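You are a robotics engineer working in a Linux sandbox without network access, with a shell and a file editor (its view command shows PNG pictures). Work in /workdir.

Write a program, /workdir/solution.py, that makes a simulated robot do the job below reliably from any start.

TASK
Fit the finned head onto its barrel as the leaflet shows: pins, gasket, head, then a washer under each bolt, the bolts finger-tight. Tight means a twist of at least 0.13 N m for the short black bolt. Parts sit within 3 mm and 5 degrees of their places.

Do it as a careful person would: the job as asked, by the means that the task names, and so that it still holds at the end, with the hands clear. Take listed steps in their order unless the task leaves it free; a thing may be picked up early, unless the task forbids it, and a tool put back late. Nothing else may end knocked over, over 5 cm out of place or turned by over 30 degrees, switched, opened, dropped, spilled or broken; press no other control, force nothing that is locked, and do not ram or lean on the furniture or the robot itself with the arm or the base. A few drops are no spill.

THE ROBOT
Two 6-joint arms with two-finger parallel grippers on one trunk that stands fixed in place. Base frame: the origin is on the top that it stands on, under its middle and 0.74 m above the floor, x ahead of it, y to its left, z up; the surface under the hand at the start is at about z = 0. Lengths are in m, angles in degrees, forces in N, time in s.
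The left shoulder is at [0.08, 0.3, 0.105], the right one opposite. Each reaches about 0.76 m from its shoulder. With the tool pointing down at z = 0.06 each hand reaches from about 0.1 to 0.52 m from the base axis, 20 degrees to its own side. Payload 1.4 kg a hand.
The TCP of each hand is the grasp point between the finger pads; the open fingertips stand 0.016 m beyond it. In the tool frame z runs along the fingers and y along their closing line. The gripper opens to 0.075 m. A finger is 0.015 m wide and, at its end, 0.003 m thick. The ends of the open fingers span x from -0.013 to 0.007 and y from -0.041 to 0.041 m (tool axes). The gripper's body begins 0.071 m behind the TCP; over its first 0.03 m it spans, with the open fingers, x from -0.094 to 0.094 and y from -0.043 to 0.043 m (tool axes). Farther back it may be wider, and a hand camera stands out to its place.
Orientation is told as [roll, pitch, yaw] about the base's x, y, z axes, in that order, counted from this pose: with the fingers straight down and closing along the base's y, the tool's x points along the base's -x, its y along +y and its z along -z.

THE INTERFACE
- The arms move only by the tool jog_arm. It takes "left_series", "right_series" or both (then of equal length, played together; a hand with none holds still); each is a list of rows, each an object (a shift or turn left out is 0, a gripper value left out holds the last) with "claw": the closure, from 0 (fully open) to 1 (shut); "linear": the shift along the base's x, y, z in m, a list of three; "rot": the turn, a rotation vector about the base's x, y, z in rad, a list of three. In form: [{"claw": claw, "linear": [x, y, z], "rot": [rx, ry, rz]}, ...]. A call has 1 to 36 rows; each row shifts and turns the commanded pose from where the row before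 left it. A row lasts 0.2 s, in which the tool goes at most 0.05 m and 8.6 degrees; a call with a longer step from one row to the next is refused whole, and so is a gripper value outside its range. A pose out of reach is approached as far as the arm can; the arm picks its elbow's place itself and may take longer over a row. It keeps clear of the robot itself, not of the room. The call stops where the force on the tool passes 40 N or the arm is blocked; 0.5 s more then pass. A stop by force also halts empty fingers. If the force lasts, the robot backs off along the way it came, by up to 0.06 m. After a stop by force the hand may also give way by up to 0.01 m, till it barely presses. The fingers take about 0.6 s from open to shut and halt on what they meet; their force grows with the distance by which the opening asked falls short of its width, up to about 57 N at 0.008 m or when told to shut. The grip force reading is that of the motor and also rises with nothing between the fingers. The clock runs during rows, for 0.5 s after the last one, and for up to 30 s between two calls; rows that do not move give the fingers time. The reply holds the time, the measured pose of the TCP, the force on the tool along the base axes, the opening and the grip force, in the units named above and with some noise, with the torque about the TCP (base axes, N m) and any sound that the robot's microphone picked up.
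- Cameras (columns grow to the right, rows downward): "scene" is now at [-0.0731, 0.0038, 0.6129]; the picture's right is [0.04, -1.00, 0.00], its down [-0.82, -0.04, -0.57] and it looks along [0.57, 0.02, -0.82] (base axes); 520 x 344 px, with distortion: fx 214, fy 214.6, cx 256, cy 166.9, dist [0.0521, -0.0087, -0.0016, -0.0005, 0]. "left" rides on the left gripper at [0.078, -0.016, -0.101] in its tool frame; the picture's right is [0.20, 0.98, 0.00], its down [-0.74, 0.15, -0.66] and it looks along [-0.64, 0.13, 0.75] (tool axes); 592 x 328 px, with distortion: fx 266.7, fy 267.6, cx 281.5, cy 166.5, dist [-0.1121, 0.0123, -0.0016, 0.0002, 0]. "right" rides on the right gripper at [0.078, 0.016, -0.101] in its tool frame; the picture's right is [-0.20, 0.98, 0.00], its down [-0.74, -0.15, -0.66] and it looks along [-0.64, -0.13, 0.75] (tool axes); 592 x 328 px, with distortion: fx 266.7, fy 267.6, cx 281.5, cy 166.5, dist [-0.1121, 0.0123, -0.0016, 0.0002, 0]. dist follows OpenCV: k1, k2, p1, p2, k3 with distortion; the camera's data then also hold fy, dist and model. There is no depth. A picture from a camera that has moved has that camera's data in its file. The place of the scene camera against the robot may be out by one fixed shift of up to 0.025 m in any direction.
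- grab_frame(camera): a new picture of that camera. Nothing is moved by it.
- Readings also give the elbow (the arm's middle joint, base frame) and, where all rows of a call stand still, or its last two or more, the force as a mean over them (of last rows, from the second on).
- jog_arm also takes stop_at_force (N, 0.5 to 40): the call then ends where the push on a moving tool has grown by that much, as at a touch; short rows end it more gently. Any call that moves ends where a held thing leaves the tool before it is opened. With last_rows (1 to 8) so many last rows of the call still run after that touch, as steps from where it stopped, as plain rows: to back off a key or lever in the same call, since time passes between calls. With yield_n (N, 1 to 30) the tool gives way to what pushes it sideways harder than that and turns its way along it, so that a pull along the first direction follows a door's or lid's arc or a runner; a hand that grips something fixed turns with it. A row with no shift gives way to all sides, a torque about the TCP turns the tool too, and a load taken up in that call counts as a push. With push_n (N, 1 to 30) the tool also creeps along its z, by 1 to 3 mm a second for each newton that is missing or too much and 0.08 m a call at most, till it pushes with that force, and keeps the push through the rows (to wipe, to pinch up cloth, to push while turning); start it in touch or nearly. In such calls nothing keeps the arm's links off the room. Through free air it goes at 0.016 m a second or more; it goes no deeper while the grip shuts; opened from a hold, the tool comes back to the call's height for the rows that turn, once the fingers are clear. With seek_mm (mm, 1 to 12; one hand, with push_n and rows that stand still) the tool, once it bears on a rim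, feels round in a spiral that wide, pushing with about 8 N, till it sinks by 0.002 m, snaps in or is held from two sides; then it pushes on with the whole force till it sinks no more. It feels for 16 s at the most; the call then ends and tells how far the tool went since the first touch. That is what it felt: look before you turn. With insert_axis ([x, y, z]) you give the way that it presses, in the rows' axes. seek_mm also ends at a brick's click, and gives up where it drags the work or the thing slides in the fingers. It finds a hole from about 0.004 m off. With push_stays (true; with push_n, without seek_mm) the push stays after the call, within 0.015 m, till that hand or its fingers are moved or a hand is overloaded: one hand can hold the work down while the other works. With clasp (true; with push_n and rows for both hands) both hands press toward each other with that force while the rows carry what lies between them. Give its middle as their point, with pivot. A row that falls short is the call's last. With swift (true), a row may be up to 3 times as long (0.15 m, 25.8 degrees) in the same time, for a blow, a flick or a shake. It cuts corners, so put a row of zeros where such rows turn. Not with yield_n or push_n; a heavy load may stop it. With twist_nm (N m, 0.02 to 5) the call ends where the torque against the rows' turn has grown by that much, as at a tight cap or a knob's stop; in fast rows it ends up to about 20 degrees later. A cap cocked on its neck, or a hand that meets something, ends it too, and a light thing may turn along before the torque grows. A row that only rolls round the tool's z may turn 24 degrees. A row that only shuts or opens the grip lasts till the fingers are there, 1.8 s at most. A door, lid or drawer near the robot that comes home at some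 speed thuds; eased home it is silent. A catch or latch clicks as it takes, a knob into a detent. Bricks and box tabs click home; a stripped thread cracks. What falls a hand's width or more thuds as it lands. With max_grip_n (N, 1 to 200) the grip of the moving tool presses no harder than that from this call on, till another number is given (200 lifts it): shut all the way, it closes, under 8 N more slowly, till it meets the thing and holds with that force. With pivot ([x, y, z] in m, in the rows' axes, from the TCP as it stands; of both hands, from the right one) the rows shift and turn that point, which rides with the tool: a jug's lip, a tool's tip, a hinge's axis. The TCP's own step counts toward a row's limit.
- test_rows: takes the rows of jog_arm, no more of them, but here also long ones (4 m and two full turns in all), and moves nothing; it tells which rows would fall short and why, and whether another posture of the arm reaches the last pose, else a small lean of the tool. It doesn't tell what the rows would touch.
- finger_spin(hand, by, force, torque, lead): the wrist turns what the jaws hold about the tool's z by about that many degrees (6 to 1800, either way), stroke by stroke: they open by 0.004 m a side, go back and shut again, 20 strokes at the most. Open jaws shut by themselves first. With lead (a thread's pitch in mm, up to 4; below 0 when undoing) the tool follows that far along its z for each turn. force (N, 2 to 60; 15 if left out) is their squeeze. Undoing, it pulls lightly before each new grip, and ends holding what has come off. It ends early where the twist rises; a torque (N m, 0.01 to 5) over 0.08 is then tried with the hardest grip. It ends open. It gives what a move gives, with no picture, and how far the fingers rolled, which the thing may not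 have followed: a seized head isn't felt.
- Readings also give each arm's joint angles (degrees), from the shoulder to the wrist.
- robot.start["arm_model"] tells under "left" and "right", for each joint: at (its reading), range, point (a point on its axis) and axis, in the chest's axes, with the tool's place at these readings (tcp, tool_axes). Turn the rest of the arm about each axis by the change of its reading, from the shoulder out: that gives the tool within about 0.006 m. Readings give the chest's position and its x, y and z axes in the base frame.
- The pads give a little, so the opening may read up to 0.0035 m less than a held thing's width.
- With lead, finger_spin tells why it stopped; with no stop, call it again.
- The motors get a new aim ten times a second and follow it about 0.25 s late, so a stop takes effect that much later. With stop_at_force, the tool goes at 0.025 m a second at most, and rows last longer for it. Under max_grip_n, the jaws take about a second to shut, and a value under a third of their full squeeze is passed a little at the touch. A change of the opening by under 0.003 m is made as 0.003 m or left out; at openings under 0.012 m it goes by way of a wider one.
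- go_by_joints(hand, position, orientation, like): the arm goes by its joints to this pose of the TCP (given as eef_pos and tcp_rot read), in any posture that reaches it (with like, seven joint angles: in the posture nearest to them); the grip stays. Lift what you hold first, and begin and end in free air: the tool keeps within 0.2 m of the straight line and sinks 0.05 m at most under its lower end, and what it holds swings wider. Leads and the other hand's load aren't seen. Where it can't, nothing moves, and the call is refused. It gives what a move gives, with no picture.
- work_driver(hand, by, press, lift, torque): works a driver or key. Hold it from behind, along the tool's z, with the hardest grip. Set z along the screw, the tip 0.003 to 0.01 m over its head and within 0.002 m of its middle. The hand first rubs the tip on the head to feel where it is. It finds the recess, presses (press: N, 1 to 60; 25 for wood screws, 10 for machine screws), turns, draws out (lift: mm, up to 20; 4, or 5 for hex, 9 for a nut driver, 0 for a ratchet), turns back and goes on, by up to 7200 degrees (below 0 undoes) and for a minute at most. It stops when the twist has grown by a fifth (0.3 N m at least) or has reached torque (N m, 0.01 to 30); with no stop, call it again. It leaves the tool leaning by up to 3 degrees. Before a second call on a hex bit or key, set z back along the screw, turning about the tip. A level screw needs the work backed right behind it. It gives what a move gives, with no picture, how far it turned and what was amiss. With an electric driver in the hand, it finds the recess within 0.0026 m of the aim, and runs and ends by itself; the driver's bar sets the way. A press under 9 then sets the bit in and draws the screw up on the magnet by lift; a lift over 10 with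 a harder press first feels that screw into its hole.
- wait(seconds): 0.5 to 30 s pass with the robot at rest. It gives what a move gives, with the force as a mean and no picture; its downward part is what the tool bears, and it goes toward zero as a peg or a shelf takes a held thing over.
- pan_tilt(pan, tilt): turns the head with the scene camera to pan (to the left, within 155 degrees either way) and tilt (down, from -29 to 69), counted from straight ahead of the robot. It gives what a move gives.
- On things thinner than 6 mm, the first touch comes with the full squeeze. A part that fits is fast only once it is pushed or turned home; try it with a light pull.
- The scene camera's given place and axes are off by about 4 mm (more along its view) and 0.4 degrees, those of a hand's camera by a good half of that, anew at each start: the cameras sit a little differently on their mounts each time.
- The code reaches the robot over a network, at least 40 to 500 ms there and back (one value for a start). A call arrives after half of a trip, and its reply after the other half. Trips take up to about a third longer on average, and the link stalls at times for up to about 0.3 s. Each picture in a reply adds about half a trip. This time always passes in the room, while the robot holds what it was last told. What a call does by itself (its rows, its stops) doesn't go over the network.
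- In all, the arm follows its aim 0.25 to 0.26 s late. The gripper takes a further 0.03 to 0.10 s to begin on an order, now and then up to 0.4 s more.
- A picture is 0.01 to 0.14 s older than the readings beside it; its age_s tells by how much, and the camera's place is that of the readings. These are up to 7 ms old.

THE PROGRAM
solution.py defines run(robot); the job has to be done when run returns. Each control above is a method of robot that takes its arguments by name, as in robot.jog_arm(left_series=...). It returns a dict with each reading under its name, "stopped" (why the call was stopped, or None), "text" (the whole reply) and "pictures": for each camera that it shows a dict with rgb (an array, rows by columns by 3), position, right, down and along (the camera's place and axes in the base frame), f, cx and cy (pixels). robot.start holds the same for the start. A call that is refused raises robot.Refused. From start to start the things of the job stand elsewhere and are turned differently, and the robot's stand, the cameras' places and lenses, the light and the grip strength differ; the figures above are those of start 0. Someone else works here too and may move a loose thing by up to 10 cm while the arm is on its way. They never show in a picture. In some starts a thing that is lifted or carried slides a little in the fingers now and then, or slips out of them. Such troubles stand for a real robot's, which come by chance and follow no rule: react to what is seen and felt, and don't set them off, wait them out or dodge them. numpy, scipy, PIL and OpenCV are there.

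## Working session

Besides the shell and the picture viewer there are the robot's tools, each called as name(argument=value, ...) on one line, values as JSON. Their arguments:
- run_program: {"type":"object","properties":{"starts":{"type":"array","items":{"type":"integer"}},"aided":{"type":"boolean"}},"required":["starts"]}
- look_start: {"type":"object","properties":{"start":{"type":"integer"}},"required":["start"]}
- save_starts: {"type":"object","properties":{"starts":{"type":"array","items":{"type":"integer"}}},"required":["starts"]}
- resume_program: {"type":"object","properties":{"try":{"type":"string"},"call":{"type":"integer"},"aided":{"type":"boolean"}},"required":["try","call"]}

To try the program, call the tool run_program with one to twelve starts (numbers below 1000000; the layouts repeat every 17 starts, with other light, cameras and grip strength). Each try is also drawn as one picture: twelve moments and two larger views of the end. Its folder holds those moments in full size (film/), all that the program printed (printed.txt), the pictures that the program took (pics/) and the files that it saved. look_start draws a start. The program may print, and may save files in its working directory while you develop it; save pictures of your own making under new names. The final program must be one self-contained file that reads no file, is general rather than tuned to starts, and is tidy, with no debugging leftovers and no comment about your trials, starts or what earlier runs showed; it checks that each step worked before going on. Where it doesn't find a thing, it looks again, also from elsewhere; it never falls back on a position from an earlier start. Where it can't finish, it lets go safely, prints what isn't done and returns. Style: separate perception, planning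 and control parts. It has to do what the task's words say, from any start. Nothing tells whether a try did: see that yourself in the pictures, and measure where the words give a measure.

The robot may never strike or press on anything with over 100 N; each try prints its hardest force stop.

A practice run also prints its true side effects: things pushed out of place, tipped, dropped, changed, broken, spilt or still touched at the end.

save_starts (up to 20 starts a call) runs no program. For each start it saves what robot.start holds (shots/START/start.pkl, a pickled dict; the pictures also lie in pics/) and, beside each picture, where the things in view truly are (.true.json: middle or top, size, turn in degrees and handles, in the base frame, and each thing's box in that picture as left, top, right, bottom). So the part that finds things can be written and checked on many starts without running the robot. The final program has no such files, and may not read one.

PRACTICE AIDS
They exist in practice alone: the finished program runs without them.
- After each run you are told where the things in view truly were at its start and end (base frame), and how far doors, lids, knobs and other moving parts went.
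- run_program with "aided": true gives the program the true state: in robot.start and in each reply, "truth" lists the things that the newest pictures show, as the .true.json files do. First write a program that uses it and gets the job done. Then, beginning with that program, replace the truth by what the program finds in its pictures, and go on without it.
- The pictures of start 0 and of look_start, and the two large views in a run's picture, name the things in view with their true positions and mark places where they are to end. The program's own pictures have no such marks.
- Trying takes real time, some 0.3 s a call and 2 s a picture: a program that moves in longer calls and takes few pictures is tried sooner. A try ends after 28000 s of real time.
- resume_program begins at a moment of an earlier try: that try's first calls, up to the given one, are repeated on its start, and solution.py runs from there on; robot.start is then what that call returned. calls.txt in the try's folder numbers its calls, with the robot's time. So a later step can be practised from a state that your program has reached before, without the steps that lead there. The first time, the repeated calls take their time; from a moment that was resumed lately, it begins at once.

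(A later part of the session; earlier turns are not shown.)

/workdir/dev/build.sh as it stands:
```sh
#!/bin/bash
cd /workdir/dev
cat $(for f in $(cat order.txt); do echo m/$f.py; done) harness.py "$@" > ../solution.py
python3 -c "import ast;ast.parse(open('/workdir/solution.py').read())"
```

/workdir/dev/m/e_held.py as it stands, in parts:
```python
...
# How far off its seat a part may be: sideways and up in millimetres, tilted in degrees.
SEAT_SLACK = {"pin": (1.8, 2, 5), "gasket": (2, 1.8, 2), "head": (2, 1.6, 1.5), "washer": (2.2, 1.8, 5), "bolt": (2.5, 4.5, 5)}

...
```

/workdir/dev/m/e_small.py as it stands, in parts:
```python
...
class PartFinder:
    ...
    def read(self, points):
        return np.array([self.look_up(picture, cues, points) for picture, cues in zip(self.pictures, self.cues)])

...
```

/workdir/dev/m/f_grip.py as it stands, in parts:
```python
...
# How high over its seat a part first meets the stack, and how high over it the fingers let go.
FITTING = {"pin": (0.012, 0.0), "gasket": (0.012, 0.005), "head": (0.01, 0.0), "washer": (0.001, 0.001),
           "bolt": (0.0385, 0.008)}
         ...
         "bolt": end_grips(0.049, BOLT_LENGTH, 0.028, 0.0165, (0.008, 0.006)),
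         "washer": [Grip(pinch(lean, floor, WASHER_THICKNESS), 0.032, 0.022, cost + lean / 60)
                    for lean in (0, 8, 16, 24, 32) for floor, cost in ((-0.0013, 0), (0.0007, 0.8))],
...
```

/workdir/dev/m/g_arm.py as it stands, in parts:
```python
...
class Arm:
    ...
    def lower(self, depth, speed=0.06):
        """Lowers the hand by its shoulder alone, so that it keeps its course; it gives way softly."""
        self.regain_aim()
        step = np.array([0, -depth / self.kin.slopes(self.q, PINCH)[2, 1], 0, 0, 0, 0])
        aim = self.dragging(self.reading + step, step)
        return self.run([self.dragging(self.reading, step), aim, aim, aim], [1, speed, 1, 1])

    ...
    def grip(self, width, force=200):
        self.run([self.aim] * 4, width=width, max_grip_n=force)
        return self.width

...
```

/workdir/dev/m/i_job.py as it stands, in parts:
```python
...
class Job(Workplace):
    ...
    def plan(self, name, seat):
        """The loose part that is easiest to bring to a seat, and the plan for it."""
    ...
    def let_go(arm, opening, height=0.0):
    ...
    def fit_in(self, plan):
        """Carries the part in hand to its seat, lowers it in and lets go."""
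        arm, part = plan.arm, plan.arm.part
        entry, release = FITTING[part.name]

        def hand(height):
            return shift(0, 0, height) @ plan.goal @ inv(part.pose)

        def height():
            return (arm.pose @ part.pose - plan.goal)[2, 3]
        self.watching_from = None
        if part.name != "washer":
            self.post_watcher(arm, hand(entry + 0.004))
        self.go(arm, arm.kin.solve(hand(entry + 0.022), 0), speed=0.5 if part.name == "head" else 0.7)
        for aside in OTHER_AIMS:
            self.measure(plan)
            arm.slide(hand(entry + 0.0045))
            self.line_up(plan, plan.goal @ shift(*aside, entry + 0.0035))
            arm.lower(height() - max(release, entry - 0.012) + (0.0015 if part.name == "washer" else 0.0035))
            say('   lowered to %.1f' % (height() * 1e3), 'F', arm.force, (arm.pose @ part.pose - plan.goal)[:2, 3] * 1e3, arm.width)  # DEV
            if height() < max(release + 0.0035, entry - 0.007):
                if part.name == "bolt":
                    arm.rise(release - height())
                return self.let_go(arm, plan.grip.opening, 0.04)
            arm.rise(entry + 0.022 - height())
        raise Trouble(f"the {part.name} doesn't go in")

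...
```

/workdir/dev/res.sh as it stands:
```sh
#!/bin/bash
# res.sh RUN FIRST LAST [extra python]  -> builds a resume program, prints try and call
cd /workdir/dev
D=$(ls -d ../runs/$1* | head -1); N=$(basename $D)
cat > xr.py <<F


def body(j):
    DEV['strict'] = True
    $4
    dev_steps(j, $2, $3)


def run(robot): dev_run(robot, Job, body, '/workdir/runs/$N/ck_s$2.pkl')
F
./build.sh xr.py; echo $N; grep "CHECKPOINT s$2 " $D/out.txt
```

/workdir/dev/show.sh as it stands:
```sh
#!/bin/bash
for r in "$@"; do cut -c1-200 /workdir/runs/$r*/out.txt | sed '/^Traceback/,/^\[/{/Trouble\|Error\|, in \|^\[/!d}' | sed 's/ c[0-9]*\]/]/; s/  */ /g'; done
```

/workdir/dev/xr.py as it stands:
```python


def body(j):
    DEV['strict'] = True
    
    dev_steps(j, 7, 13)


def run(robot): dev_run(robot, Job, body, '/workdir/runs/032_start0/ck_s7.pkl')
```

```bash
cd /workdir/dev; cat m/b_parts.py m/f_plan.py
```

```text
# ---------------------------------------------------------------- perception: the parts

# The barrel's and the gasket's frames lie in their top faces, all others at the thing's bottom
# (a bolt's at its tip). The fronts point along -y.
BOARD_Z, DECK_Z, GASKET_Z = 0.008, 0.090, 0.024
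GASKET_THICKNESS, BOSS_HEIGHT, WASHER_THICKNESS = 0.002, 0.032, 0.004
PIN_LENGTH, PIN_DEPTH, SHANK_LENGTH, FLANGE_TOP, BOLT_LENGTH = 0.024, 0.012, 0.045, 0.0463, 0.058
BOLT_HOLES = np.array([(0.038, 0.034), (-0.038, 0.034), (-0.038, -0.034), (0.038, -0.034)])
PIN_HOLES = np.array([(0.043, -0.008), (-0.043, -0.008)])
LEAFLET_FOOT, LEAFLET_TOP = np.array([0.2105, -0.0925, 0.013]), np.array([0.2105, 0.054, 0.265])

# Boxes are (x, y, low, high, half x, half y), cylinders (x, y, low, high, radius).
BODIES = {
    "barrel": [(0, 0, -0.09, 0, 0.058, 0.054), (0, 0, -0.09, -0.076, 0.085, 0.072)],
    "gasket": [(0, 0, -0.002, 0, 0.056, 0.052), (0, -0.063, -0.002, 0, 0.014, 0.011)],
    "head": [(0, 0, 0, 0.031, 0.056, 0.052), (0, 0, 0, 0.0522, 0.014), (0, 0, 0, 0.0555, 0.0093)],
    "gasket board": [(0, 0, 0, 0.008, 0.105, 0.105), (0.07, -0.0025, 0.008, 0.0182, 0.014, 0.045),
                     (-0.0045, 0.01, 0.008, 0.022, 0.005, 0.06), (-0.0665, 0.01, 0.008, 0.022, 0.005, 0.06)],
    "bolt board": [(0, 0, 0, 0.008, 0.135, 0.105), (0, 0.075, 0.008, 0.038, 0.1, 0.014),
                   (0.0555, -0.021, 0.008, 0.016, 0.004, 0.06), (0.1055, -0.021, 0.008, 0.016, 0.004, 0.06)],
    "pin": [(0, 0, 0, PIN_LENGTH, 0.005)],
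    "washer": [(0, 0, 0, WASHER_THICKNESS, 0.0115)],
    "bolt": [(0, 0, 0.0012, SHANK_LENGTH, 0.00473), (0, 0, SHANK_LENGTH, FLANGE_TOP, 0.01035),
             (0, 0, FLANGE_TOP, BOLT_LENGTH, 0.0088)]}


def plate_outline(bolt_hole, pin_hole, bore, shade):
    return np.vstack([arc(x, y, 0, bolt_hole, 16, shade) for x, y in BOLT_HOLES]
                     + [arc(x, y, 0, pin_hole, 16, shade) for x, y in PIN_HOLES]
                     + [arc(0, 0, 0, bore, 40), rounded_box(0.056, 0.052, 0.012, 0)])


def head_top():
    fins = [segment((k * 0.0102 + s * 0.0015, -s * half, 0.03), (k * 0.0102 + s * 0.0015, s * half, 0.03), count, 1)
            for k in range(-5, 6) for s in (1, -1) for half, count in [(0.05, 10) if abs(k) < 3 else (0.018, 4)]]
    bosses = [arc(x, y, BOSS_HEIGHT, radius, count, shade) for x, y in BOLT_HOLES
              for radius, count, shade in ((0.0135, 26, 0), (0.0056, 16, -1))]
    return np.vstack(fins + bosses + [arc(0, 0, 0.0522, 0.014, 24), arc(0, 0, 0.0555, 0.0093, 20)])


DECK_OUTLINE = plate_outline(0.0052, 0.00506, 0.026, -1)
GASKET_OUTLINE = plate_outline(0.0056, 0.00525, 0.02675, 0)
HEAD_OUTLINE = head_top()


def head_outline(eye):
    return unhidden(HEAD_OUTLINE, eye, BODIES["head"][1:] + [(x, y, 0, BOSS_HEIGHT, 0.0135) for x, y in BOLT_HOLES])


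def board_outline(name, eye):
    board, rack = BODIES[name][:2]
    return np.vstack([box_edges(*board, eye, 120), box_edges(*rack, eye, 70, -1)])


def leaflet_outline(eye):
    corners = np.array([LEAFLET_FOOT, LEAFLET_TOP, LEAFLET_TOP * (-1, 1, 1), LEAFLET_FOOT * (-1, 1, 1)])
    return np.vstack([segment(a, b, 30, 1) for a, b in zip(corners, np.roll(corners, -1, 0))])


def pin_outline(eye):
    rings = [arc(0, 0, z, radius, 14) for z, radius in ((0, 0.0038), (0.0011, 0.005), (0.0229, 0.005), (0.024, 0.0038))]
    outline = unhidden(np.vstack(rings + [flanks(0, 0, 0.0011, 0.0229, 0.005, eye, 12)]), eye, [(0, 0, 0.0011, 0.0229, 0.005)])
    streak = flanks(*unit(eye[:2]) * 0.0048, 0.0011, 0.0229, 0.0014, eye, 12, 1)
    return np.vstack([outline, streak]) if abs(unit(eye)[2]) < 0.45 else outline


def washer_outline(eye):
    top, bottom = (WASHER_THICKNESS, 0.0005) if eye[2] > 0 else (0, WASHER_THICKNESS - 0.0005)
    rings = [arc(0, 0, top, 0.0115, 30), arc(0, 0, top, 0.0052, 20), arc(0, 0, bottom, 0.0114, 30)]
    return unhidden(np.vstack(rings), eye, [(0, 0, *sorted((top, bottom)), 0.0114)])


def bolt_outline(eye):
    shank, flange, hexagon = BODIES["bolt"]
    edges = [flanks(*shank, eye, 20, -1), flanks(*flange, eye, 1, -1), arc(0, 0, shank[2], shank[4], 14),
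             arc(0, 0, flange[2], flange[4], 24), arc(0, 0, flange[3], flange[4], 24), arc(0, 0, BOLT_LENGTH, hexagon[4], 14)]
    return unhidden(np.vstack(edges), eye, BODIES["bolt"])


SHAPES = {"barrel": lambda eye: DECK_OUTLINE, "gasket": lambda eye: GASKET_OUTLINE, "head": head_outline,
          "gasket board": lambda eye: board_outline("gasket board", eye),
          "bolt board": lambda eye: board_outline("bolt board", eye), "leaflet": leaflet_outline,
          "pin": pin_outline, "washer": washer_outline, "bolt": bolt_outline}

# One finger, in the tool's frame with its pad at y = 0: its outline and its two convex pieces.
FINGER_EDGE = np.array([(-50.5, 2.16, -36.0), (-6.29, -0.46, 13.13), (5.32, 0.14, 15.27), (6.22, 2.62, 15.24),
                        (6.4, 7.43, -12.55), (6.51, 22.36, -48.46), (3.28, 26.32, -52.48)]) * MM
FINGER_HULLS = [np.array([(6.5, 0, 15.5), (6.5, 2.7, 15.5), (-6.5, 0, 13.5), (-6.5, 2.7, 13.5), (7, 7.5, -12),
                          (7, 0, -12), (-29, 0, -12), (-25, 7, -12)]) * MM,
                np.array([(7, 7.5, -12), (7, 0, -12), (-29, 0, -12), (-25, 7, -12), (7, 25, -54), (7, 26, -66),
                          (7, 0, -71), (-64, 0, -52), (-55, 24, -52), (-64, 0, -71), (-55, 24, -71)]) * MM]


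def both_fingers(points, width):
    return [(points + Y * width / 2) * (1, side, 1) for side in (1, -1)]


def finger_outline(width):
    return np.vstack([segment(a, b, count, shade) for corners, shade in zip(both_fingers(FINGER_EDGE, width), (1, -1))
                      for a, b, count in zip(corners, corners[1:], (16, 4, 2, 10, 16, 3))])


def hand_hulls(width):
    """The convex pieces of a hand that its own camera sees, in the tool's frame."""
    rail = np.array(list(itertools.product((-0.05, 0.008), np.linspace(-0.055, 0.055, 5), (-0.061, -0.075))))
    return [piece for hull in FINGER_HULLS for piece in both_fingers(hull, width)] + [rail]



class Block:
    """A solid: a box, or a cylinder about its z axis. An arm has to keep a margin from it."""
    margin = 0.0

    def __init__(self, pose, half, is_round=False):
        self.pose, self.inverse, self.half, self.is_round = pose, inv(pose), np.array(half, float), is_round

    @classmethod
    def on(cls, base, x, y, low, high, half_x, half_y=None):
        return cls(base @ shift(x, y, (low + high) / 2), (half_x, half_y or half_x, (high - low) / 2), half_y is None)

    @classmethod
    def rod(cls, a, b, radius):
        pose = twist(np.r_[(a + b) / 2, aligning(Z + 1e-9 * X, b - a)])
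        return cls(pose, (radius, radius, norm(b - a) / 2 + 0.8 * radius), True)

    def corners(self):
        return place(self.pose, box_corners(*[(-h, h) for h in self.half]))

    def distance(self, points):
        local = np.abs(place(self.inverse, points))
        if self.is_round:
            local[..., 0], local[..., 1] = np.hypot(local[..., 0], local[..., 1]), 0
        beyond = local - self.half
        return norm(np.maximum(beyond, 0), axis=-1) + np.minimum(beyond.max(-1), 0)

    def hides(self, eye, points):
        half = np.maximum(self.half - 0.0008, 0.0004)
        start = place(self.inverse, points)
        ray = place(self.inverse, eye) - start + 1e-12
        a, b = (-half - start) / ray, (half - start) / ray
        return np.maximum(np.minimum(a, b).max(-1), 0) < np.minimum(np.maximum(a, b).min(-1), 1)


def in_sight(eye, points, blocks):
    return ~np.any([np.zeros(np.shape(points)[:-1], bool)] + [block.hides(eye, points) for block in blocks], 0)


def view_of(lens, camera, points, blocks):
    """Which points a camera like that of a picture would show from a pose."""
    return lens.shows(lens.project(place(inv(camera), points))) & in_sight(camera[:3, 3], points, blocks)


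class Thing:
    """Something on the table, with the parts that are fitted to it, whose poses count from its own."""

    def __init__(self, name, pose):
        self.name, self.pose, self.fitted = name, pose, []
        self.first_pose, self.leeway = pose, np.array([0.03, 0.03, 0.0003, 0.2])
        self.front_evidence = self.trust = 0.0

    @property
    def middle(self):
        return place(self.pose, Z * BODIES[self.name][-1][3] / 2)

    def blocks(self, base=np.eye(4)):
        pose = base @ self.pose
        if self.name == "leaflet":
            rise = LEAFLET_TOP - LEAFLET_FOOT
            page = shift(0, *(LEAFLET_FOOT + rise / 2)[1:]) @ twist(np.r_[0, 0, 0, aligning(Z, rise)])
            return [Block(pose @ page @ shift(0, 0.04, -0.006), (LEAFLET_TOP[0] + 0.003, 0.043, norm(rise) / 2 + 0.009))]
        return ([Block.on(pose, *body) for body in BODIES[self.name]]
                + [block for part in self.fitted for block in part.blocks(pose)])

    def outline(self, eye):
        """The edges of the thing, or of the uppermost plate on it, that the small parts on it leave to be seen."""
        plates = [Thing(self.name, np.eye(4))] + [part for part in self.fitted if part.name in ("gasket", "head")]
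        top = plates[-1]
        outline = carried(top.pose, SHAPES[top.name](place(inv(top.pose), eye)))
        return unhidden(outline, eye, [(*part.pose[:2, 3], low + part.pose[2, 3] - 0.001, high + part.pose[2, 3], radius)
                                       for part in self.fitted if part not in plates
                                       for _, _, low, high, radius in BODIES[part.name]])


class Bench:
    """All that is known to be on the table."""

    def __init__(self):
        self.things, self.disproved = [], []

    def __getitem__(self, name):
        return self.all(name)[0]

    def all(self, *names):
        return [thing for thing in self.things if thing.name in names]

    def blocks(self, but=()):
        return [block for thing in self.things if thing not in but for block in thing.blocks()]

    def shape(self, thing):
        """A thing's shape without the edges that other things hide."""
        pose, others = thing.pose, self.blocks([thing])
        others = [block for block in others if block.distance(pose[:3, 3]) < 0.25]

        def outline(eye):
            edges = thing.outline(eye)
            shown = in_sight(place(pose, eye), place(pose, edges[:, :3]), others)
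            return edges[shown] if shown.sum() > 8 else edges
        return outline

    def register(self, picture, things, leeway):
        """The correction of a picture's pose by which it shows things where they are known to be, or None."""
        eye = picture.pose[:3, 3]
        edges = np.vstack([carried(t.pose, self.shape(t)(place(inv(t.pose), eye))) for t in things])
        edges = edges[picture.shows(picture.pixels(edges[:, :3])) & (norm(edges[:, :3] - eye, axis=1) < eye[2] + 0.3)]
        if len(edges) < 30:
            return None
        middle = shift(*edges[:, :3].mean(0))
        edges = carried(inv(middle), edges)
        fit = track([picture], middle, lambda eye: edges, leeway, (5, 4, 3, 2, 2))
        if fit.score < 0.75:
            slid = search(picture, [middle], lambda eye: edges, 16)[0]
            slid = middle @ shift(*place(inv(middle), slid[:3, 3]))
            fit = max(fit, track([picture], slid, lambda eye: edges, 2 * leeway, (5, 4, 3, 2, 2), middle),
                      key=lambda f: f.score)
        (fit.score < 0.66 or norm((middle - fit.pose)[:3, 3]) > 0.003) and say('   register', len(things), len(edges), 'score %.2f' % fit.score, untwist(inv(middle) @ fit.pose) / U6)  # DEV
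        return middle @ inv(fit.pose) if fit.score > 0.55 else None


# ---------------------------------------------------------------- planning: room to move

def skin(corners, spacing):
    """Points all over the surface of a convex body."""
    points = []
    for a, b, c in corners[ConvexHull(corners).simplices]:
        n = int(np.ceil(max(norm(a - b), norm(b - c), norm(c - a)) / spacing))
        points += [a + (b - a) * i / n + (c - a) * j / n for i in range(n + 1) for j in range(n + 1 - i)]
    points = np.array(points)
    _, first = np.unique(np.rint(points / (0.8 * spacing)), axis=0, return_index=True)
    return np.vstack([corners, points[first]])


FINGER_SKIN = np.vstack([skin(FINGER_HULLS[0], 0.004), skin(FINGER_HULLS[1], 0.009)])
BODY_SKIN = np.vstack([skin(box_corners((-0.094, 0.008), (-0.043, 0.043), (-0.071, -0.101)), 0.018),
                       skin(box_corners((-0.078, -0.01), (-0.034, 0.034), (-0.101, -0.2)), 0.025),
                       skin(box_corners((0, 0.075), (-0.025, 0.025), (-0.115, -0.135)), 0.025)])
CAMERA_SKIN = skin(box_corners((-0.022, 0.022), (-0.022, 0.022), (-0.025, 0.002)), 0.012)
TABLE = Block.on(np.eye(4), 0.3, 0, -0.2, 0, 1.5, 1.5)
MAST = Block.rod(np.zeros(3), np.array([-0.05, 0, 0.65]), 0.05)
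PARKED = np.array([-25, -5, 75, 80, 90, 0.0])
ARMS_APART = 0.038     # the robot itself stops arms that come too near each other


def arm_blocks(kin, q, width, margin=0.0):
    """An arm from its foot to its hand, as obstacles."""
    frames = kin.true_links(q)
    joints, hand = [f[:3, 3] for f in frames], frames[-1]
    blocks = [Block.rod(kin.base, kin.base + 0.1 * Z, 0.06), Block.rod(joints[1], joints[2], 0.045),
              Block.rod(joints[2], joints[3], 0.055), Block.rod(joints[3], joints[4], 0.045),
              Block.on(hand, 0.008, 0, -0.2, -0.075, 0.105, 0.055),
              Block.on(hand, -0.035, 0, -0.075, -0.035, 0.043, max(width / 2 + 0.026, 0.055)),
              Block.on(hand, -0.02, 0, -0.035, -0.012, 0.027, width / 2 + 0.017),
              Block.on(hand, -0.01, 0, -0.012, 0.003, 0.017, width / 2 + 0.007),
              Block.on(hand, -0.003, 0, 0.003, 0.015, 0.01, width / 2 + 0.004)]
    for block in blocks:
        block.margin = margin
    return blocks


class Room:
    """Tells how much room an arm has among obstacles, and finds it ways between them."""
    AMPLE = 0.07

    def __init__(self, kin, blocks, width, load=None):
        self.kin, self.blocks, self.load = kin, list(blocks), load
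        self.fingers = np.vstack(both_fingers(FINGER_SKIN, width))
        self.body = np.vstack([BODY_SKIN, place(kin.nominal_mount, CAMERA_SKIN)])
        self.inverses, self.halves = np.array([b.inverse for b in self.blocks]), np.array([b.half for b in self.blocks])
        self.margins = np.array([b.margin for b in self.blocks])

    def gaps(self, points, ample=AMPLE):
        """The least distance of these points from each obstacle."""
        middle = points.mean(0)
        beyond = np.abs(self.inverses[:, :3] @ np.r_[middle, 1]) - self.halves
        near = norm(np.maximum(beyond, 0), axis=1) < norm(points - middle, axis=1).max() + ample + self.margins
        return np.array([min(b.distance(points).min() - b.margin, ample) if n else ample for b, n in zip(self.blocks, near)])

    def all_gaps(self, q, ample=AMPLE):
        """The room of fingers, hand, limbs and load at each obstacle, and of the hand at its own arm."""
        frames = self.kin.true_links(q)
        joints = np.array([f[:3, 3] for f in frames])
        limbs = np.vstack([np.linspace(joints[2], joints[3], 7), joints[4:5]])
        fingers, body = place(frames[-1], self.fingers), place(frames[-1], self.body)
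        own = [Block.rod(self.kin.base, self.kin.base + 0.1 * Z, 0.06), Block.rod(joints[1], joints[2], 0.045)]
        gaps = [self.gaps(fingers, ample), self.gaps(body, ample), self.gaps(limbs, ample + 0.05) - 0.05,
                [min(b.distance(np.vstack([body, fingers[::20]])).min() + 0.01, ample) for b in own]]
        if self.load is not None:
            gaps.append(self.gaps(place(frames[-1], self.load), ample))
        return np.concatenate(gaps)

    def round_all(self, q, ample=AMPLE):
        return self.all_gaps(q, ample).min()

    def strain(self, pose, lift):
        """How tight and awkward it is for the hand to come down to a pose; infinite where it can't."""
        fingers = np.minimum(*[self.gaps(place(shift(0, 0, up) @ pose, self.fingers), 0.005) for up in (0, 0.008)])
        if fingers.min() < -0.0012:
            return np.inf
        q, above = self.kin.solve(pose, 4, 1), self.kin.solve(shift(0, 0, lift) @ pose, 3, 1)
        if q is None or above is None:
            return np.inf
        rest = self.all_gaps(q, 0.02)[len(self.blocks):]
        if rest.min() < 0.004:
            return np.inf
        limits = np.clip(1 - np.minimum(q - LOWER, UPPER - q) / 15, 0, 1)
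        return (2 * ((1 - fingers / 0.005) ** 3).sum() + 2 * ((1 - np.minimum(rest, 0.02) / 0.02) ** 2).sum()
                + limits @ limits + 0.2 * (q[5] / 90) ** 2 + 0.3 * ((q[4] - 90) / 45) ** 2 + max(0, -q[1] / 40) ** 2)

    def passes(self, way, wanted):
        """Whether a way keeps the wanted room, save where one of its ends is tighter."""
        ends = [(self.kin.true(q)[:3, 3], self.all_gaps(q, wanted + 0.003) - 0.002) for q in (way[0], way[-1])]
        for a, b in zip(way, way[1:]):
            count = int(np.abs(b - a).max() / 2.0) + 2
            for share in sorted(np.linspace(0, 1, count), key=lambda s: abs(s - 0.5)):
                q = a + (b - a) * share
                point = self.kin.true(q)[:3, 3]
                least = np.min([gaps + 0.2 * norm(point - end) for end, gaps in ends], 0)
                if (self.all_gaps(q, wanted + 0.003) < np.minimum(least, wanted)).any():
                    return False
        return True

    def route(self, start, goal, wanted=0.025):
        """Joint waypoints from start to goal, lifting the arm where the direct way is tight."""
        for room in (wanted, 0.55 * wanted):
            ways = [[self.lifted(start, up), self.lifted(goal, down)]
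                    for up, down in sorted(itertools.product((0, 6, 14, 25, 40), repeat=2), key=sum)]
            ways += [[self.lifted(start, lift), np.r_[start[0], PARKED[1:]], np.r_[goal[0], PARKED[1:]], self.lifted(goal, lift)]
                     for lift in (0, 10)]
            for middle in ways:
                way = [start, *middle, goal]
                if self.passes(way, room):
                    return [b for a, b in zip(way, way[1:]) if np.abs(b - a).max() > 0] or [goal]
        raise Trouble("no free way for the arm")

    @staticmethod
    def lifted(q, angle):
        return np.clip(q - angle * np.array([0, 0.75, 0.25, 0, 0, 0]), np.minimum(LOWER + 3, q), np.maximum(UPPER - 3, q))


# ---------------------------------------------------------------- planning: where to look from

def azimuth(kin, point):
    return np.arctan2(point[1] - kin.base[1], point[0] - kin.base[0]) / DEG


def viewpoints(kin, targets, distances, tilts, count=250):
    """Joints, and the camera's pose at them, for many looks at one of the targets."""
    rng = np.random.default_rng(0)
    for _ in range(count):
        point = targets[rng.integers(len(targets))]
        pose = (turn(2, azimuth(kin, point) + rng.uniform(-90, 90)) @ turn(0, rng.uniform(-25, 25))
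                @ tool_pose((0, 0, 0), 0, rng.uniform(*tilts)))
        sight = place(pose @ kin.mount @ turn(0, rng.uniform(2, 22)), Z * rng.uniform(*distances))
        q = kin.solve(shift(*(point - sight)) @ pose, 4, 1)
        if q is not None:
            yield q, kin.true(q) @ kin.mount


class Coverage:
    """Counts from how many directions the spots of an area have been seen well."""
    WORTH = np.array([1, 0.8, 0.45, 0.1])

    def __init__(self, spots, weights, blocks):
        self.spots, self.weights, self.blocks = spots, weights, blocks
        self.count, self.rays = np.zeros(len(spots)), []

    def news(self, lens, camera):
        rays = camera[:3, 3] - self.spots
        good = view_of(lens, camera, self.spots, self.blocks) & (unit(rays)[:, 2] > 0.5)
        fresh = np.min([np.ones(len(rays))] + [norm(unit(rays) - old, axis=1) / 0.45 for old in self.rays], 0)
        return good * fresh * np.clip((0.46 - norm(rays, axis=1)) / 0.16, 0, 1), np.where(good[:, None], unit(rays), 9)

    def gain(self, lens, camera):
        worth = np.interp(self.count, range(len(self.WORTH)), self.WORTH)
        return (self.news(lens, camera)[0] * worth) @ self.weights / self.weights.sum()

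    def add(self, picture):
        news, rays = self.news(picture, picture.pose)
        self.count += news
        self.rays.append(rays)
```

```bash
cd /workdir/dev; ./show.sh 034; echo; ./show.sh 032 | head -50; sed -n 1,200p m/d_vision.py | grep -n "def \|^class " ; cat lib.py | head -60
```

```text
[293 0s] ===== 7 washer 3
[293 0s] PLAN washer right cost 0.4 at [ 380.81 -296.27 17.9 ] tilt 16 -> 16
[295 516s] look washer trust 1.11 [ 0.42 -0.05 -0.13] {vs true [ 0.6 -1.1 -0.5] tilt 0}
[297 519s] look washer trust 1.27 [-0.17 -0.09 0.41] {vs true [ 0.4 -1.2 -0.1] tilt 0}
[302 528s] at grip [0.15 0.24 0.42 0.26 0.42 0.16] F [-0.8 -0.6 -0.5]
[303 530s] gripped 0.0216
[307 544s] measure washer score 0.82 shown 0.67 [ 0.32 -0.04 0.31 0.31 0.21 0. ] {vs true [-0.1 -1.6 2. ] tilt 3}
[319 562s] measure washer score 0.88 shown 0.67 [0.39 0. 0.29 0.36 0.14 0. ] {vs true [-1.1 -2. 1.6] tilt 2}
[319 562s] miss [-1.16 -0.6 1.87 0.95 -0.8 0.44] {vs true [-1.1 -2. 1.6] tilt 2}
[322 565s] measure washer score 0.90 shown 0.67 [ 0.42 -0.02 0.31 0.32 -0.08 0. ] {vs true [-1.1 -2.1 1.5] tilt 2}
[322 565s] miss [-0.11 -0.51 -0.02 0.61 -0.89 1.55] {vs true [-1.1 -2.1 1.5] tilt 2}
[323 567s] lowered to 1.6 F [-1.9 -3.2 -0.2] [0.8 1.74] 0.0216
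[327 572s] inspect washer score 0.90 shown 1.00 [ 2.02 3.88 0.02 0.06 -0.01 -0. ] {vs true [ 0.7 -0.7 0. ] tilt 0}
trying again, because the washer isn't on its seat
 File "solution.py", line 2461, in dev_run
 File "solution.py", line 2493, in body
 File "solution.py", line 2486, in dev_steps
 File "solution.py", line 2335, in install
AssertionError
[327 572s] end; real 63 s

[256 0s] ===== 6 washer 2
[256 0s] PLAN washer right cost 0.6 at [ 320.69 -246.31 17.77] tilt 32 -> 32
[258 456s] register 3 356 score 0.61 [-0.16 -0.05 1.13 -0.09 0.34 -0.3 ]
[258 456s] look washer trust 1.08 [ 0.49 -0.61 -0.15] {vs true [ 0.5 -1.7 -0.7] tilt 0}
[260 459s] look washer trust 1.26 [-0.14 0.08 0.11] {vs true [ 0.4 -1.7 -0.5] tilt 0}
[265 468s] at grip [ 0.01 -0.62 -0.31 -0.08 0.79 0.59] F [-0.8 -0.7 -0.6]
[266 470s] gripped 0.0216
[269 476s] watcher merit 0.91 sight [ 0.18 -0.23 -0.13]
[272 483s] measure washer score 0.77 shown 0.39 [-0.4 -0.02 0.56 -0.38 0.1 -0. ] {vs true [-0.1 -1.8 1.3] tilt 1}
[279 492s] measure washer score 0.79 shown 0.38 [ 0.05 -0.03 0.35 -0.42 -0.14 -0. ] {vs true [-0.6 -1.3 0.2] tilt 2}
[279 492s] miss [-2.06 -0.08 0.27 -0.14 0.45 0.52] {vs true [-0.6 -1.3 0.2] tilt 2}
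[286 500s] measure washer score 0.85 shown 0.38 [-0.06 -0.03 0.39 -0.39 -0.21 -0. ] {vs true [ 0.2 -1. 0.7] tilt 1}
[286 500s] miss [ 0.19 0.61 0.84 -0.22 -0.24 0.62] {vs true [ 0.2 -1. 0.7] tilt 1}
[287 503s] lowered to 4.6 F [-0.1 -0.4 0.4] [-0.33 -0.74] 0.0216
[292 508s] inspect washer score 0.72 shown 1.00 [ 0.07 -0.65 0.71 -0.12 0.22 0. ] {vs true [-0.5 -1. 0.7] tilt 0}
[293 510s] CHECKPOINT s7 call 293
[293 510s] ===== 7 washer 3
[293 510s] PLAN washer right cost 0.0 at [ 380.81 -296.27 17.9 ] tilt 16 -> 16
[295 516s] look washer trust 1.09 [ 0.97 -0.43 -0.26] {vs true [ 1.1 -1.5 -0.6] tilt 0}
[297 519s] look washer trust 1.14 [-0.34 -0.12 0.82] {vs true [ 0.8 -1.7 0.2] tilt 0}
[302 528s] at grip [ 0.79 -0.04 0.48 0.35 0.21 0.28] F [-0.8 0.7 0.3]
[303 529s] gripped 0.0215
[306 538s] register 1 236 score 0.74 [ 2.14 3.65 -7.35 0.47 -0.13 -0.1 ]
[306 538s] watcher merit 1.19 sight [ 0.26 -0.08 -0.18]
[309 545s] measure washer score 0.80 shown 0.39 [ 0.17 0.22 -0.43 0.29 0.56 -0.01] {vs true [-1.5 -2.9 2.5] tilt 3}
[322 564s] measure washer score 0.82 shown 0.38 [-0.13 0.25 -0.21 0.22 0.49 -0.01] {vs true [-1.2 -4.1 3. ] tilt 1}
[322 564s] miss [-1.09 0.52 -2.55 1.24 -0.44 -1.31] {vs true [-1.2 -4.1 3. ] tilt 1}
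[325 566s] measure washer score 0.78 shown 0.40 [ 0.18 0.18 -0.42 0.3 0.32 -0.01] {vs true [-1.4 -3.1 3.2] tilt 2}
[325 566s] miss [ 0.18 -0.44 -0.7 1.08 -1.13 0.46] {vs true [-1.4 -3.1 3.2] tilt 2}
[326 568s] lowered to 3.0 F [-0.9 -2.8 -1.2] [-0.02 1.42] 0.0215
trying again, because a pose is out of the arm's reach
 File "solution.py", line 2302, in install
 File "solution.py", line 2237, in fit_in
 File "solution.py", line 2107, in let_go
 File "solution.py", line 1651, in rise
 File "solution.py", line 1642, in slide
 File "solution.py", line 1549, in solve
 raise Trouble("a pose is out of the arm's reach")
<run_path>.Trouble: a pose is out of the arm's reach
 File "solution.py", line 2302, in install
 File "solution.py", line 2237, in fit_in
 File "solution.py", line 2107, in let_go
 File "solution.py", line 1651, in rise
 File "solution.py", line 1642, in slide
 File "solution.py", line 1549, in solve
 raise Trouble("a pose is out of the arm's reach")
<run_path>.Trouble: a pose is out of the arm's reach
 File "solution.py", line 2441, in dev_run
 File "solution.py", line 2473, in body
 File "solution.py", line 2466, in dev_steps
5:class Picture:
8:    def __init__(self, data):
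18:    def project(self, local):
29:    def pixels(self, points):
32:    def local_rays(self, pixels):
37:    def on_level(self, pixels, z):
42:    def shows(self, pixels):
47:    def sample(self, pixels, image=None):
52:    def cover(self, hulls, grow=3):
59:    def without(self, hulls):
69:def arc(x, y, z, radius, count, shade=0, start=0.0, sweep=360.0):
75:def segment(a, b, count, shade=0):
81:def rounded_box(half_x, half_y, radius, z, shade=0):
91:def flanks(x, y, low, high, radius, eye, count, shade=0):
101:def unhidden(outline, eye, cylinders):
114:def box_edges(x, y, low, high, half_x, half_y, eye, count, shade=0):
128:def carried(pose, outline):
132:def edge_pixels(picture, local, outline):
139:def nearest_edges(picture, local, outline, reach):
157:class Fit:
160:    def __init__(self, pose, agree, shown, information):
166:def track(pictures, pose, shape, leeway, reaches=(6, 5, 4, 3, 2, 2), centre=None, pivot=(0, 0, 0)):
192:def edge_misses(picture, pose, points, targets, normals):
import pickle,time,sys,glob,json
for f in open('/workdir/dev/order.txt').read().split(): exec(compile(open(f'/workdir/dev/m/{f}.py').read(),f'/workdir/dev/m/{f}.py','exec'))
np.set_printoptions(precision=2,suppress=True,linewidth=220); U6=spread(1,1)
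def rundir(run): return glob.glob(f'/workdir/runs/{run}*')[0]
def log(run):
    f=open(rundir(run)+'/log.pkl','rb'); out=[]
    try:
        while True: out.append(pickle.load(f))
    except EOFError: pass
    return out[0] if isinstance(out[0],list) else out
def shots(run,cam=None):
    out=[]
    for name,k,r,x in log(run):
        if name=='grab_frame' and (cam is None or k['camera']==cam):
            c=k['camera']; p=Picture(r['pictures'][c]); p.n=x['n']; p.cam=c; p.truth=r.get('truth'); p.x=x
            if c in x:
                p.kin=Kinematics(c); p.kin.set_flaws(x[c][1]); p.q=x[c][0]; p.w=x[c][2]; p.tool=p.kin.true(p.q); p.pose=p.tool@p.kin.mount
                p.hidden=p.cover([place(p.tool,h) for h in hand_hulls(p.w)])
            out.append(p)
    return out
def save(f,im): cv2.imwrite(f if '/' in f else '/workdir/v/'+f,im[...,::-1] if im.ndim==3 else im)
def grid(ims,cols):
    ims=list(ims); h=max(i.shape[0] for i in ims); w=max(i.shape[1] for i in ims)
    ims=[np.pad(i,((0,h-i.shape[0]),(0,w-i.shape[1]),(0,0))) for i in ims]
    while len(ims)%cols: ims.append(np.zeros_like(ims[0]))
    return np.vstack([np.hstack(ims[i:i+cols]) for i in range(0,len(ims),cols)])
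def crop(p,centre,half=50,sc=4,pts=(),gamma=1,label=None,flip=True):
    c=np.rint(p.pixels(np.array(centre)) if len(centre)==3 else centre).astype(int); hx,hy=np.broadcast_to(half,2)
    im=cv2.warpAffine(p.rgb,np.array([[sc,0,(hx-c[0]+.5)*sc-.5],[0,sc,(hy-c[1]+.5)*sc-.5]],float),(int(2*hx*sc),int(2*hy*sc)),flags=cv2.INTER_CUBIC)
    if gamma!=1: im=(255*(im/255.)**gamma).astype(np.uint8)
    for P,col in zip(pts,[(0,255,0),(255,0,255),(0,255,255),(255,255,0)]*3):
        if len(P)==0: continue
        uv=p.pixels(np.array(P)[:,:3]) if np.shape(P)[1]>2 else np.array(P)
        for u,v in (uv-c+[hx+.5,hy+.5])*sc-.5:
            if abs(u)<1e4 and abs(v)<1e4: cv2.circle(im,(int(round(u)),int(round(v))),1 if sc>=4 else 0,col,-1)
    if flip and getattr(p,'cam','')!='scene': im=im[::-1,::-1].copy()
    cv2.putText(im,str(label if label is not None else getattr(p,'n','')),(3,14),0,0.5,(255,0,0),1)
    return im
def outl(p,pose,shape): return carried(pose,shape(place(inv(pose),p.pose[:3,3])))
def motion(run,n0=0,n1=10**9,side=None):
    for name,k,r,x in log(run)[1:]:
        if n0<=x['n']<=n1 and 'time_s' in r and name!='grab_frame':
            for s in ([side] if side else [a for a in ('left','right') if a+'_series' in k or k.get('hand')==a]):
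                print(x['n'],name,r['time_s'],s,np.array(r[s+'_eef_pos'])*1000,r[s+'_tcp_rot'],'F',r[s+'_wrist_force'],'w',r[s+'_gripper_width'],r[s+'_gripper_force'],r['stopped'] or '')
def ortho(p,z,x0,x1,y0,y1,res=0.0004,gamma=0.6,lines=True):
    ys,xs=np.meshgrid(np.arange(y1,y0,-res),np.arange(x1,x0,-res))
    uv=p.pixels(np.stack([xs,ys,0*xs+z],-1)).astype(np.float32)
    im=cv2.remap(p.rgb,uv[...,0],uv[...,1],cv2.INTER_CUBIC); im=(255*(im/255.)**gamma).astype(np.uint8)
    if not lines: return im
    for x in np.arange(np.ceil(x0*100)+1,x1*100):
        v=int(round((x1-x/100)/res)); im[v:v+1,::4]=(255,0,0); cv2.putText(im,str(int(x*10)),(0,v),0,0.3,(255,0,0),1)
    for y in np.arange(np.ceil(y0*100)+1,y1*100):
        u=int(round((y1-y/100)/res)); im[::4,u:u+1]=(255,0,0)
        if y%2==0: cv2.putText(im,str(int(y*10)),(u-12,10),0,0.3,(0,0,255),1)
    return im
def things(s):
    out={}
    for c in ('scene','left','right'):
        d=json.load(open(f'/workdir/shots/{s}/pics/000_{c}.true.json')); d=d if isinstance(d,list) else d['things']
        for o in d:
```

```bash
cd /workdir/dev; python3 - <<'E'
import re
p='m/i_job.py'; s=open(p).read()
s=s.replace('''            arm.lower(height() - max(release, entry - 0.012) + (0.0015 if part.name == "washer" else 0.0035))
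''','''            if part.name == "washer":
                return self.let_go(arm, plan.grip.opening, 0.04)
            arm.lower(height() - max(release, entry - 0.012) + 0.0035)
''')
open(p,'w').write(s)
p='m/f_grip.py'; s=open(p).read()
s=s.replace('"washer": (0.001, 0.001)','"washer": (0.0, 0.001)').replace('0.032, 0.022, cost + lean / 60)','0.032, 0.022, cost + lean / 25)')
open(p,'w').write(s)
p='m/e_held.py'; s=open(p).read()
s=s.replace('"washer": (2.2, 1.8, 5)','"washer": (1.6, 1.8, 5)')
open(p,'w').write(s)
E
./res.sh 032 7 12 "DEV['strict']=False"
```

```text
032_start0
[293 510s c3] CHECKPOINT s7 call 293
```

resume_program(try="032_start0", call=293, aided=true)

```text
start 0: the program ran to its end; ended at 2281 s after 714 calls; force stops 0; side effects: none; picture: runs/035_start0/film.png
truly, at the start (base frame, m): finned cylinder barrel middle [0.321, 0.064, 0.045], turned -163.0 degrees; locating pin middle [0.311, 0.442, 0.012], turned -25.0 degrees; locating pin middle [0.44, 0.215, 0.02], turned 163.0 degrees; copper head gasket middle [0.379, 0.336, 0.023], turned -89.0 degrees; finned cylinder head middle [0.279, -0.151, 0.036], turned 166.0 degrees; thick washer middle [0.313, -0.247, 0.018], turned -90.0 degrees; thick washer middle [0.313, -0.297, 0.018], turned -90.0 degrees; thick washer middle [0.373, -0.247, 0.018], turned -90.0 degrees; thick washer middle [0.373, -0.297, 0.018], turned -90.0 degrees; short black bolt middle [0.443, -0.116, 0.037], turned -90.0 degrees; short black bolt middle [0.443, -0.166, 0.037], turned -90.0 degrees; short black bolt middle [0.425, -0.31, 0.016], turned 56.0 degrees; short black bolt middle [0.54, -0.212, 0.008], turned 44.0 degrees; gasket board middle [0.378, 0.301, 0.011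], turned -89.0 degrees; bolt board middle [0.368, -0.191, 0.019], turned -90.0 degrees; leaflet middle [0.609, 0.106, 0.133], turned -89.0 degrees
truly, at the end (base frame, m): finned cylinder barrel middle [0.321, 0.064, 0.045], turned -163.0 degrees; copper head gasket middle [0.318, 0.075, 0.091], turned -163.0 degrees; finned cylinder head middle [0.321, 0.065, 0.12], turned -163.0 degrees; thick washer middle [0.347, 0.108, 0.126], turned -77.0 degrees; thick washer middle [0.295, 0.021, 0.126], turned -46.0 degrees; thick washer middle [0.275, 0.086, 0.126], turned -31.0 degrees; short black bolt middle [0.367, 0.043, 0.118], turned -64.0 degrees; short black bolt middle [0.295, 0.021, 0.118], turned -54.0 degrees; short black bolt middle [0.347, 0.108, 0.118], turned -94.0 degrees; short black bolt middle [0.275, 0.086, 0.118], turned 157.0 degrees; bolt board middle [0.368, -0.191, 0.019], turned -90.0 degrees; gasket board middle [0.378, 0.301, 0.011], turned -89.0 degrees; white wiping cloth middle [0.304, -0.623, 0.018], its own corners [[0.345, -0.707, 0.001], [0.268, -0.67, 0.001], [0.257, -0.623, 0.001], [0.34, -0.493, 0.001]], 30% lying open; leaflet middle [0.609, 0.106, 0.133], turned -89.0 degrees
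```

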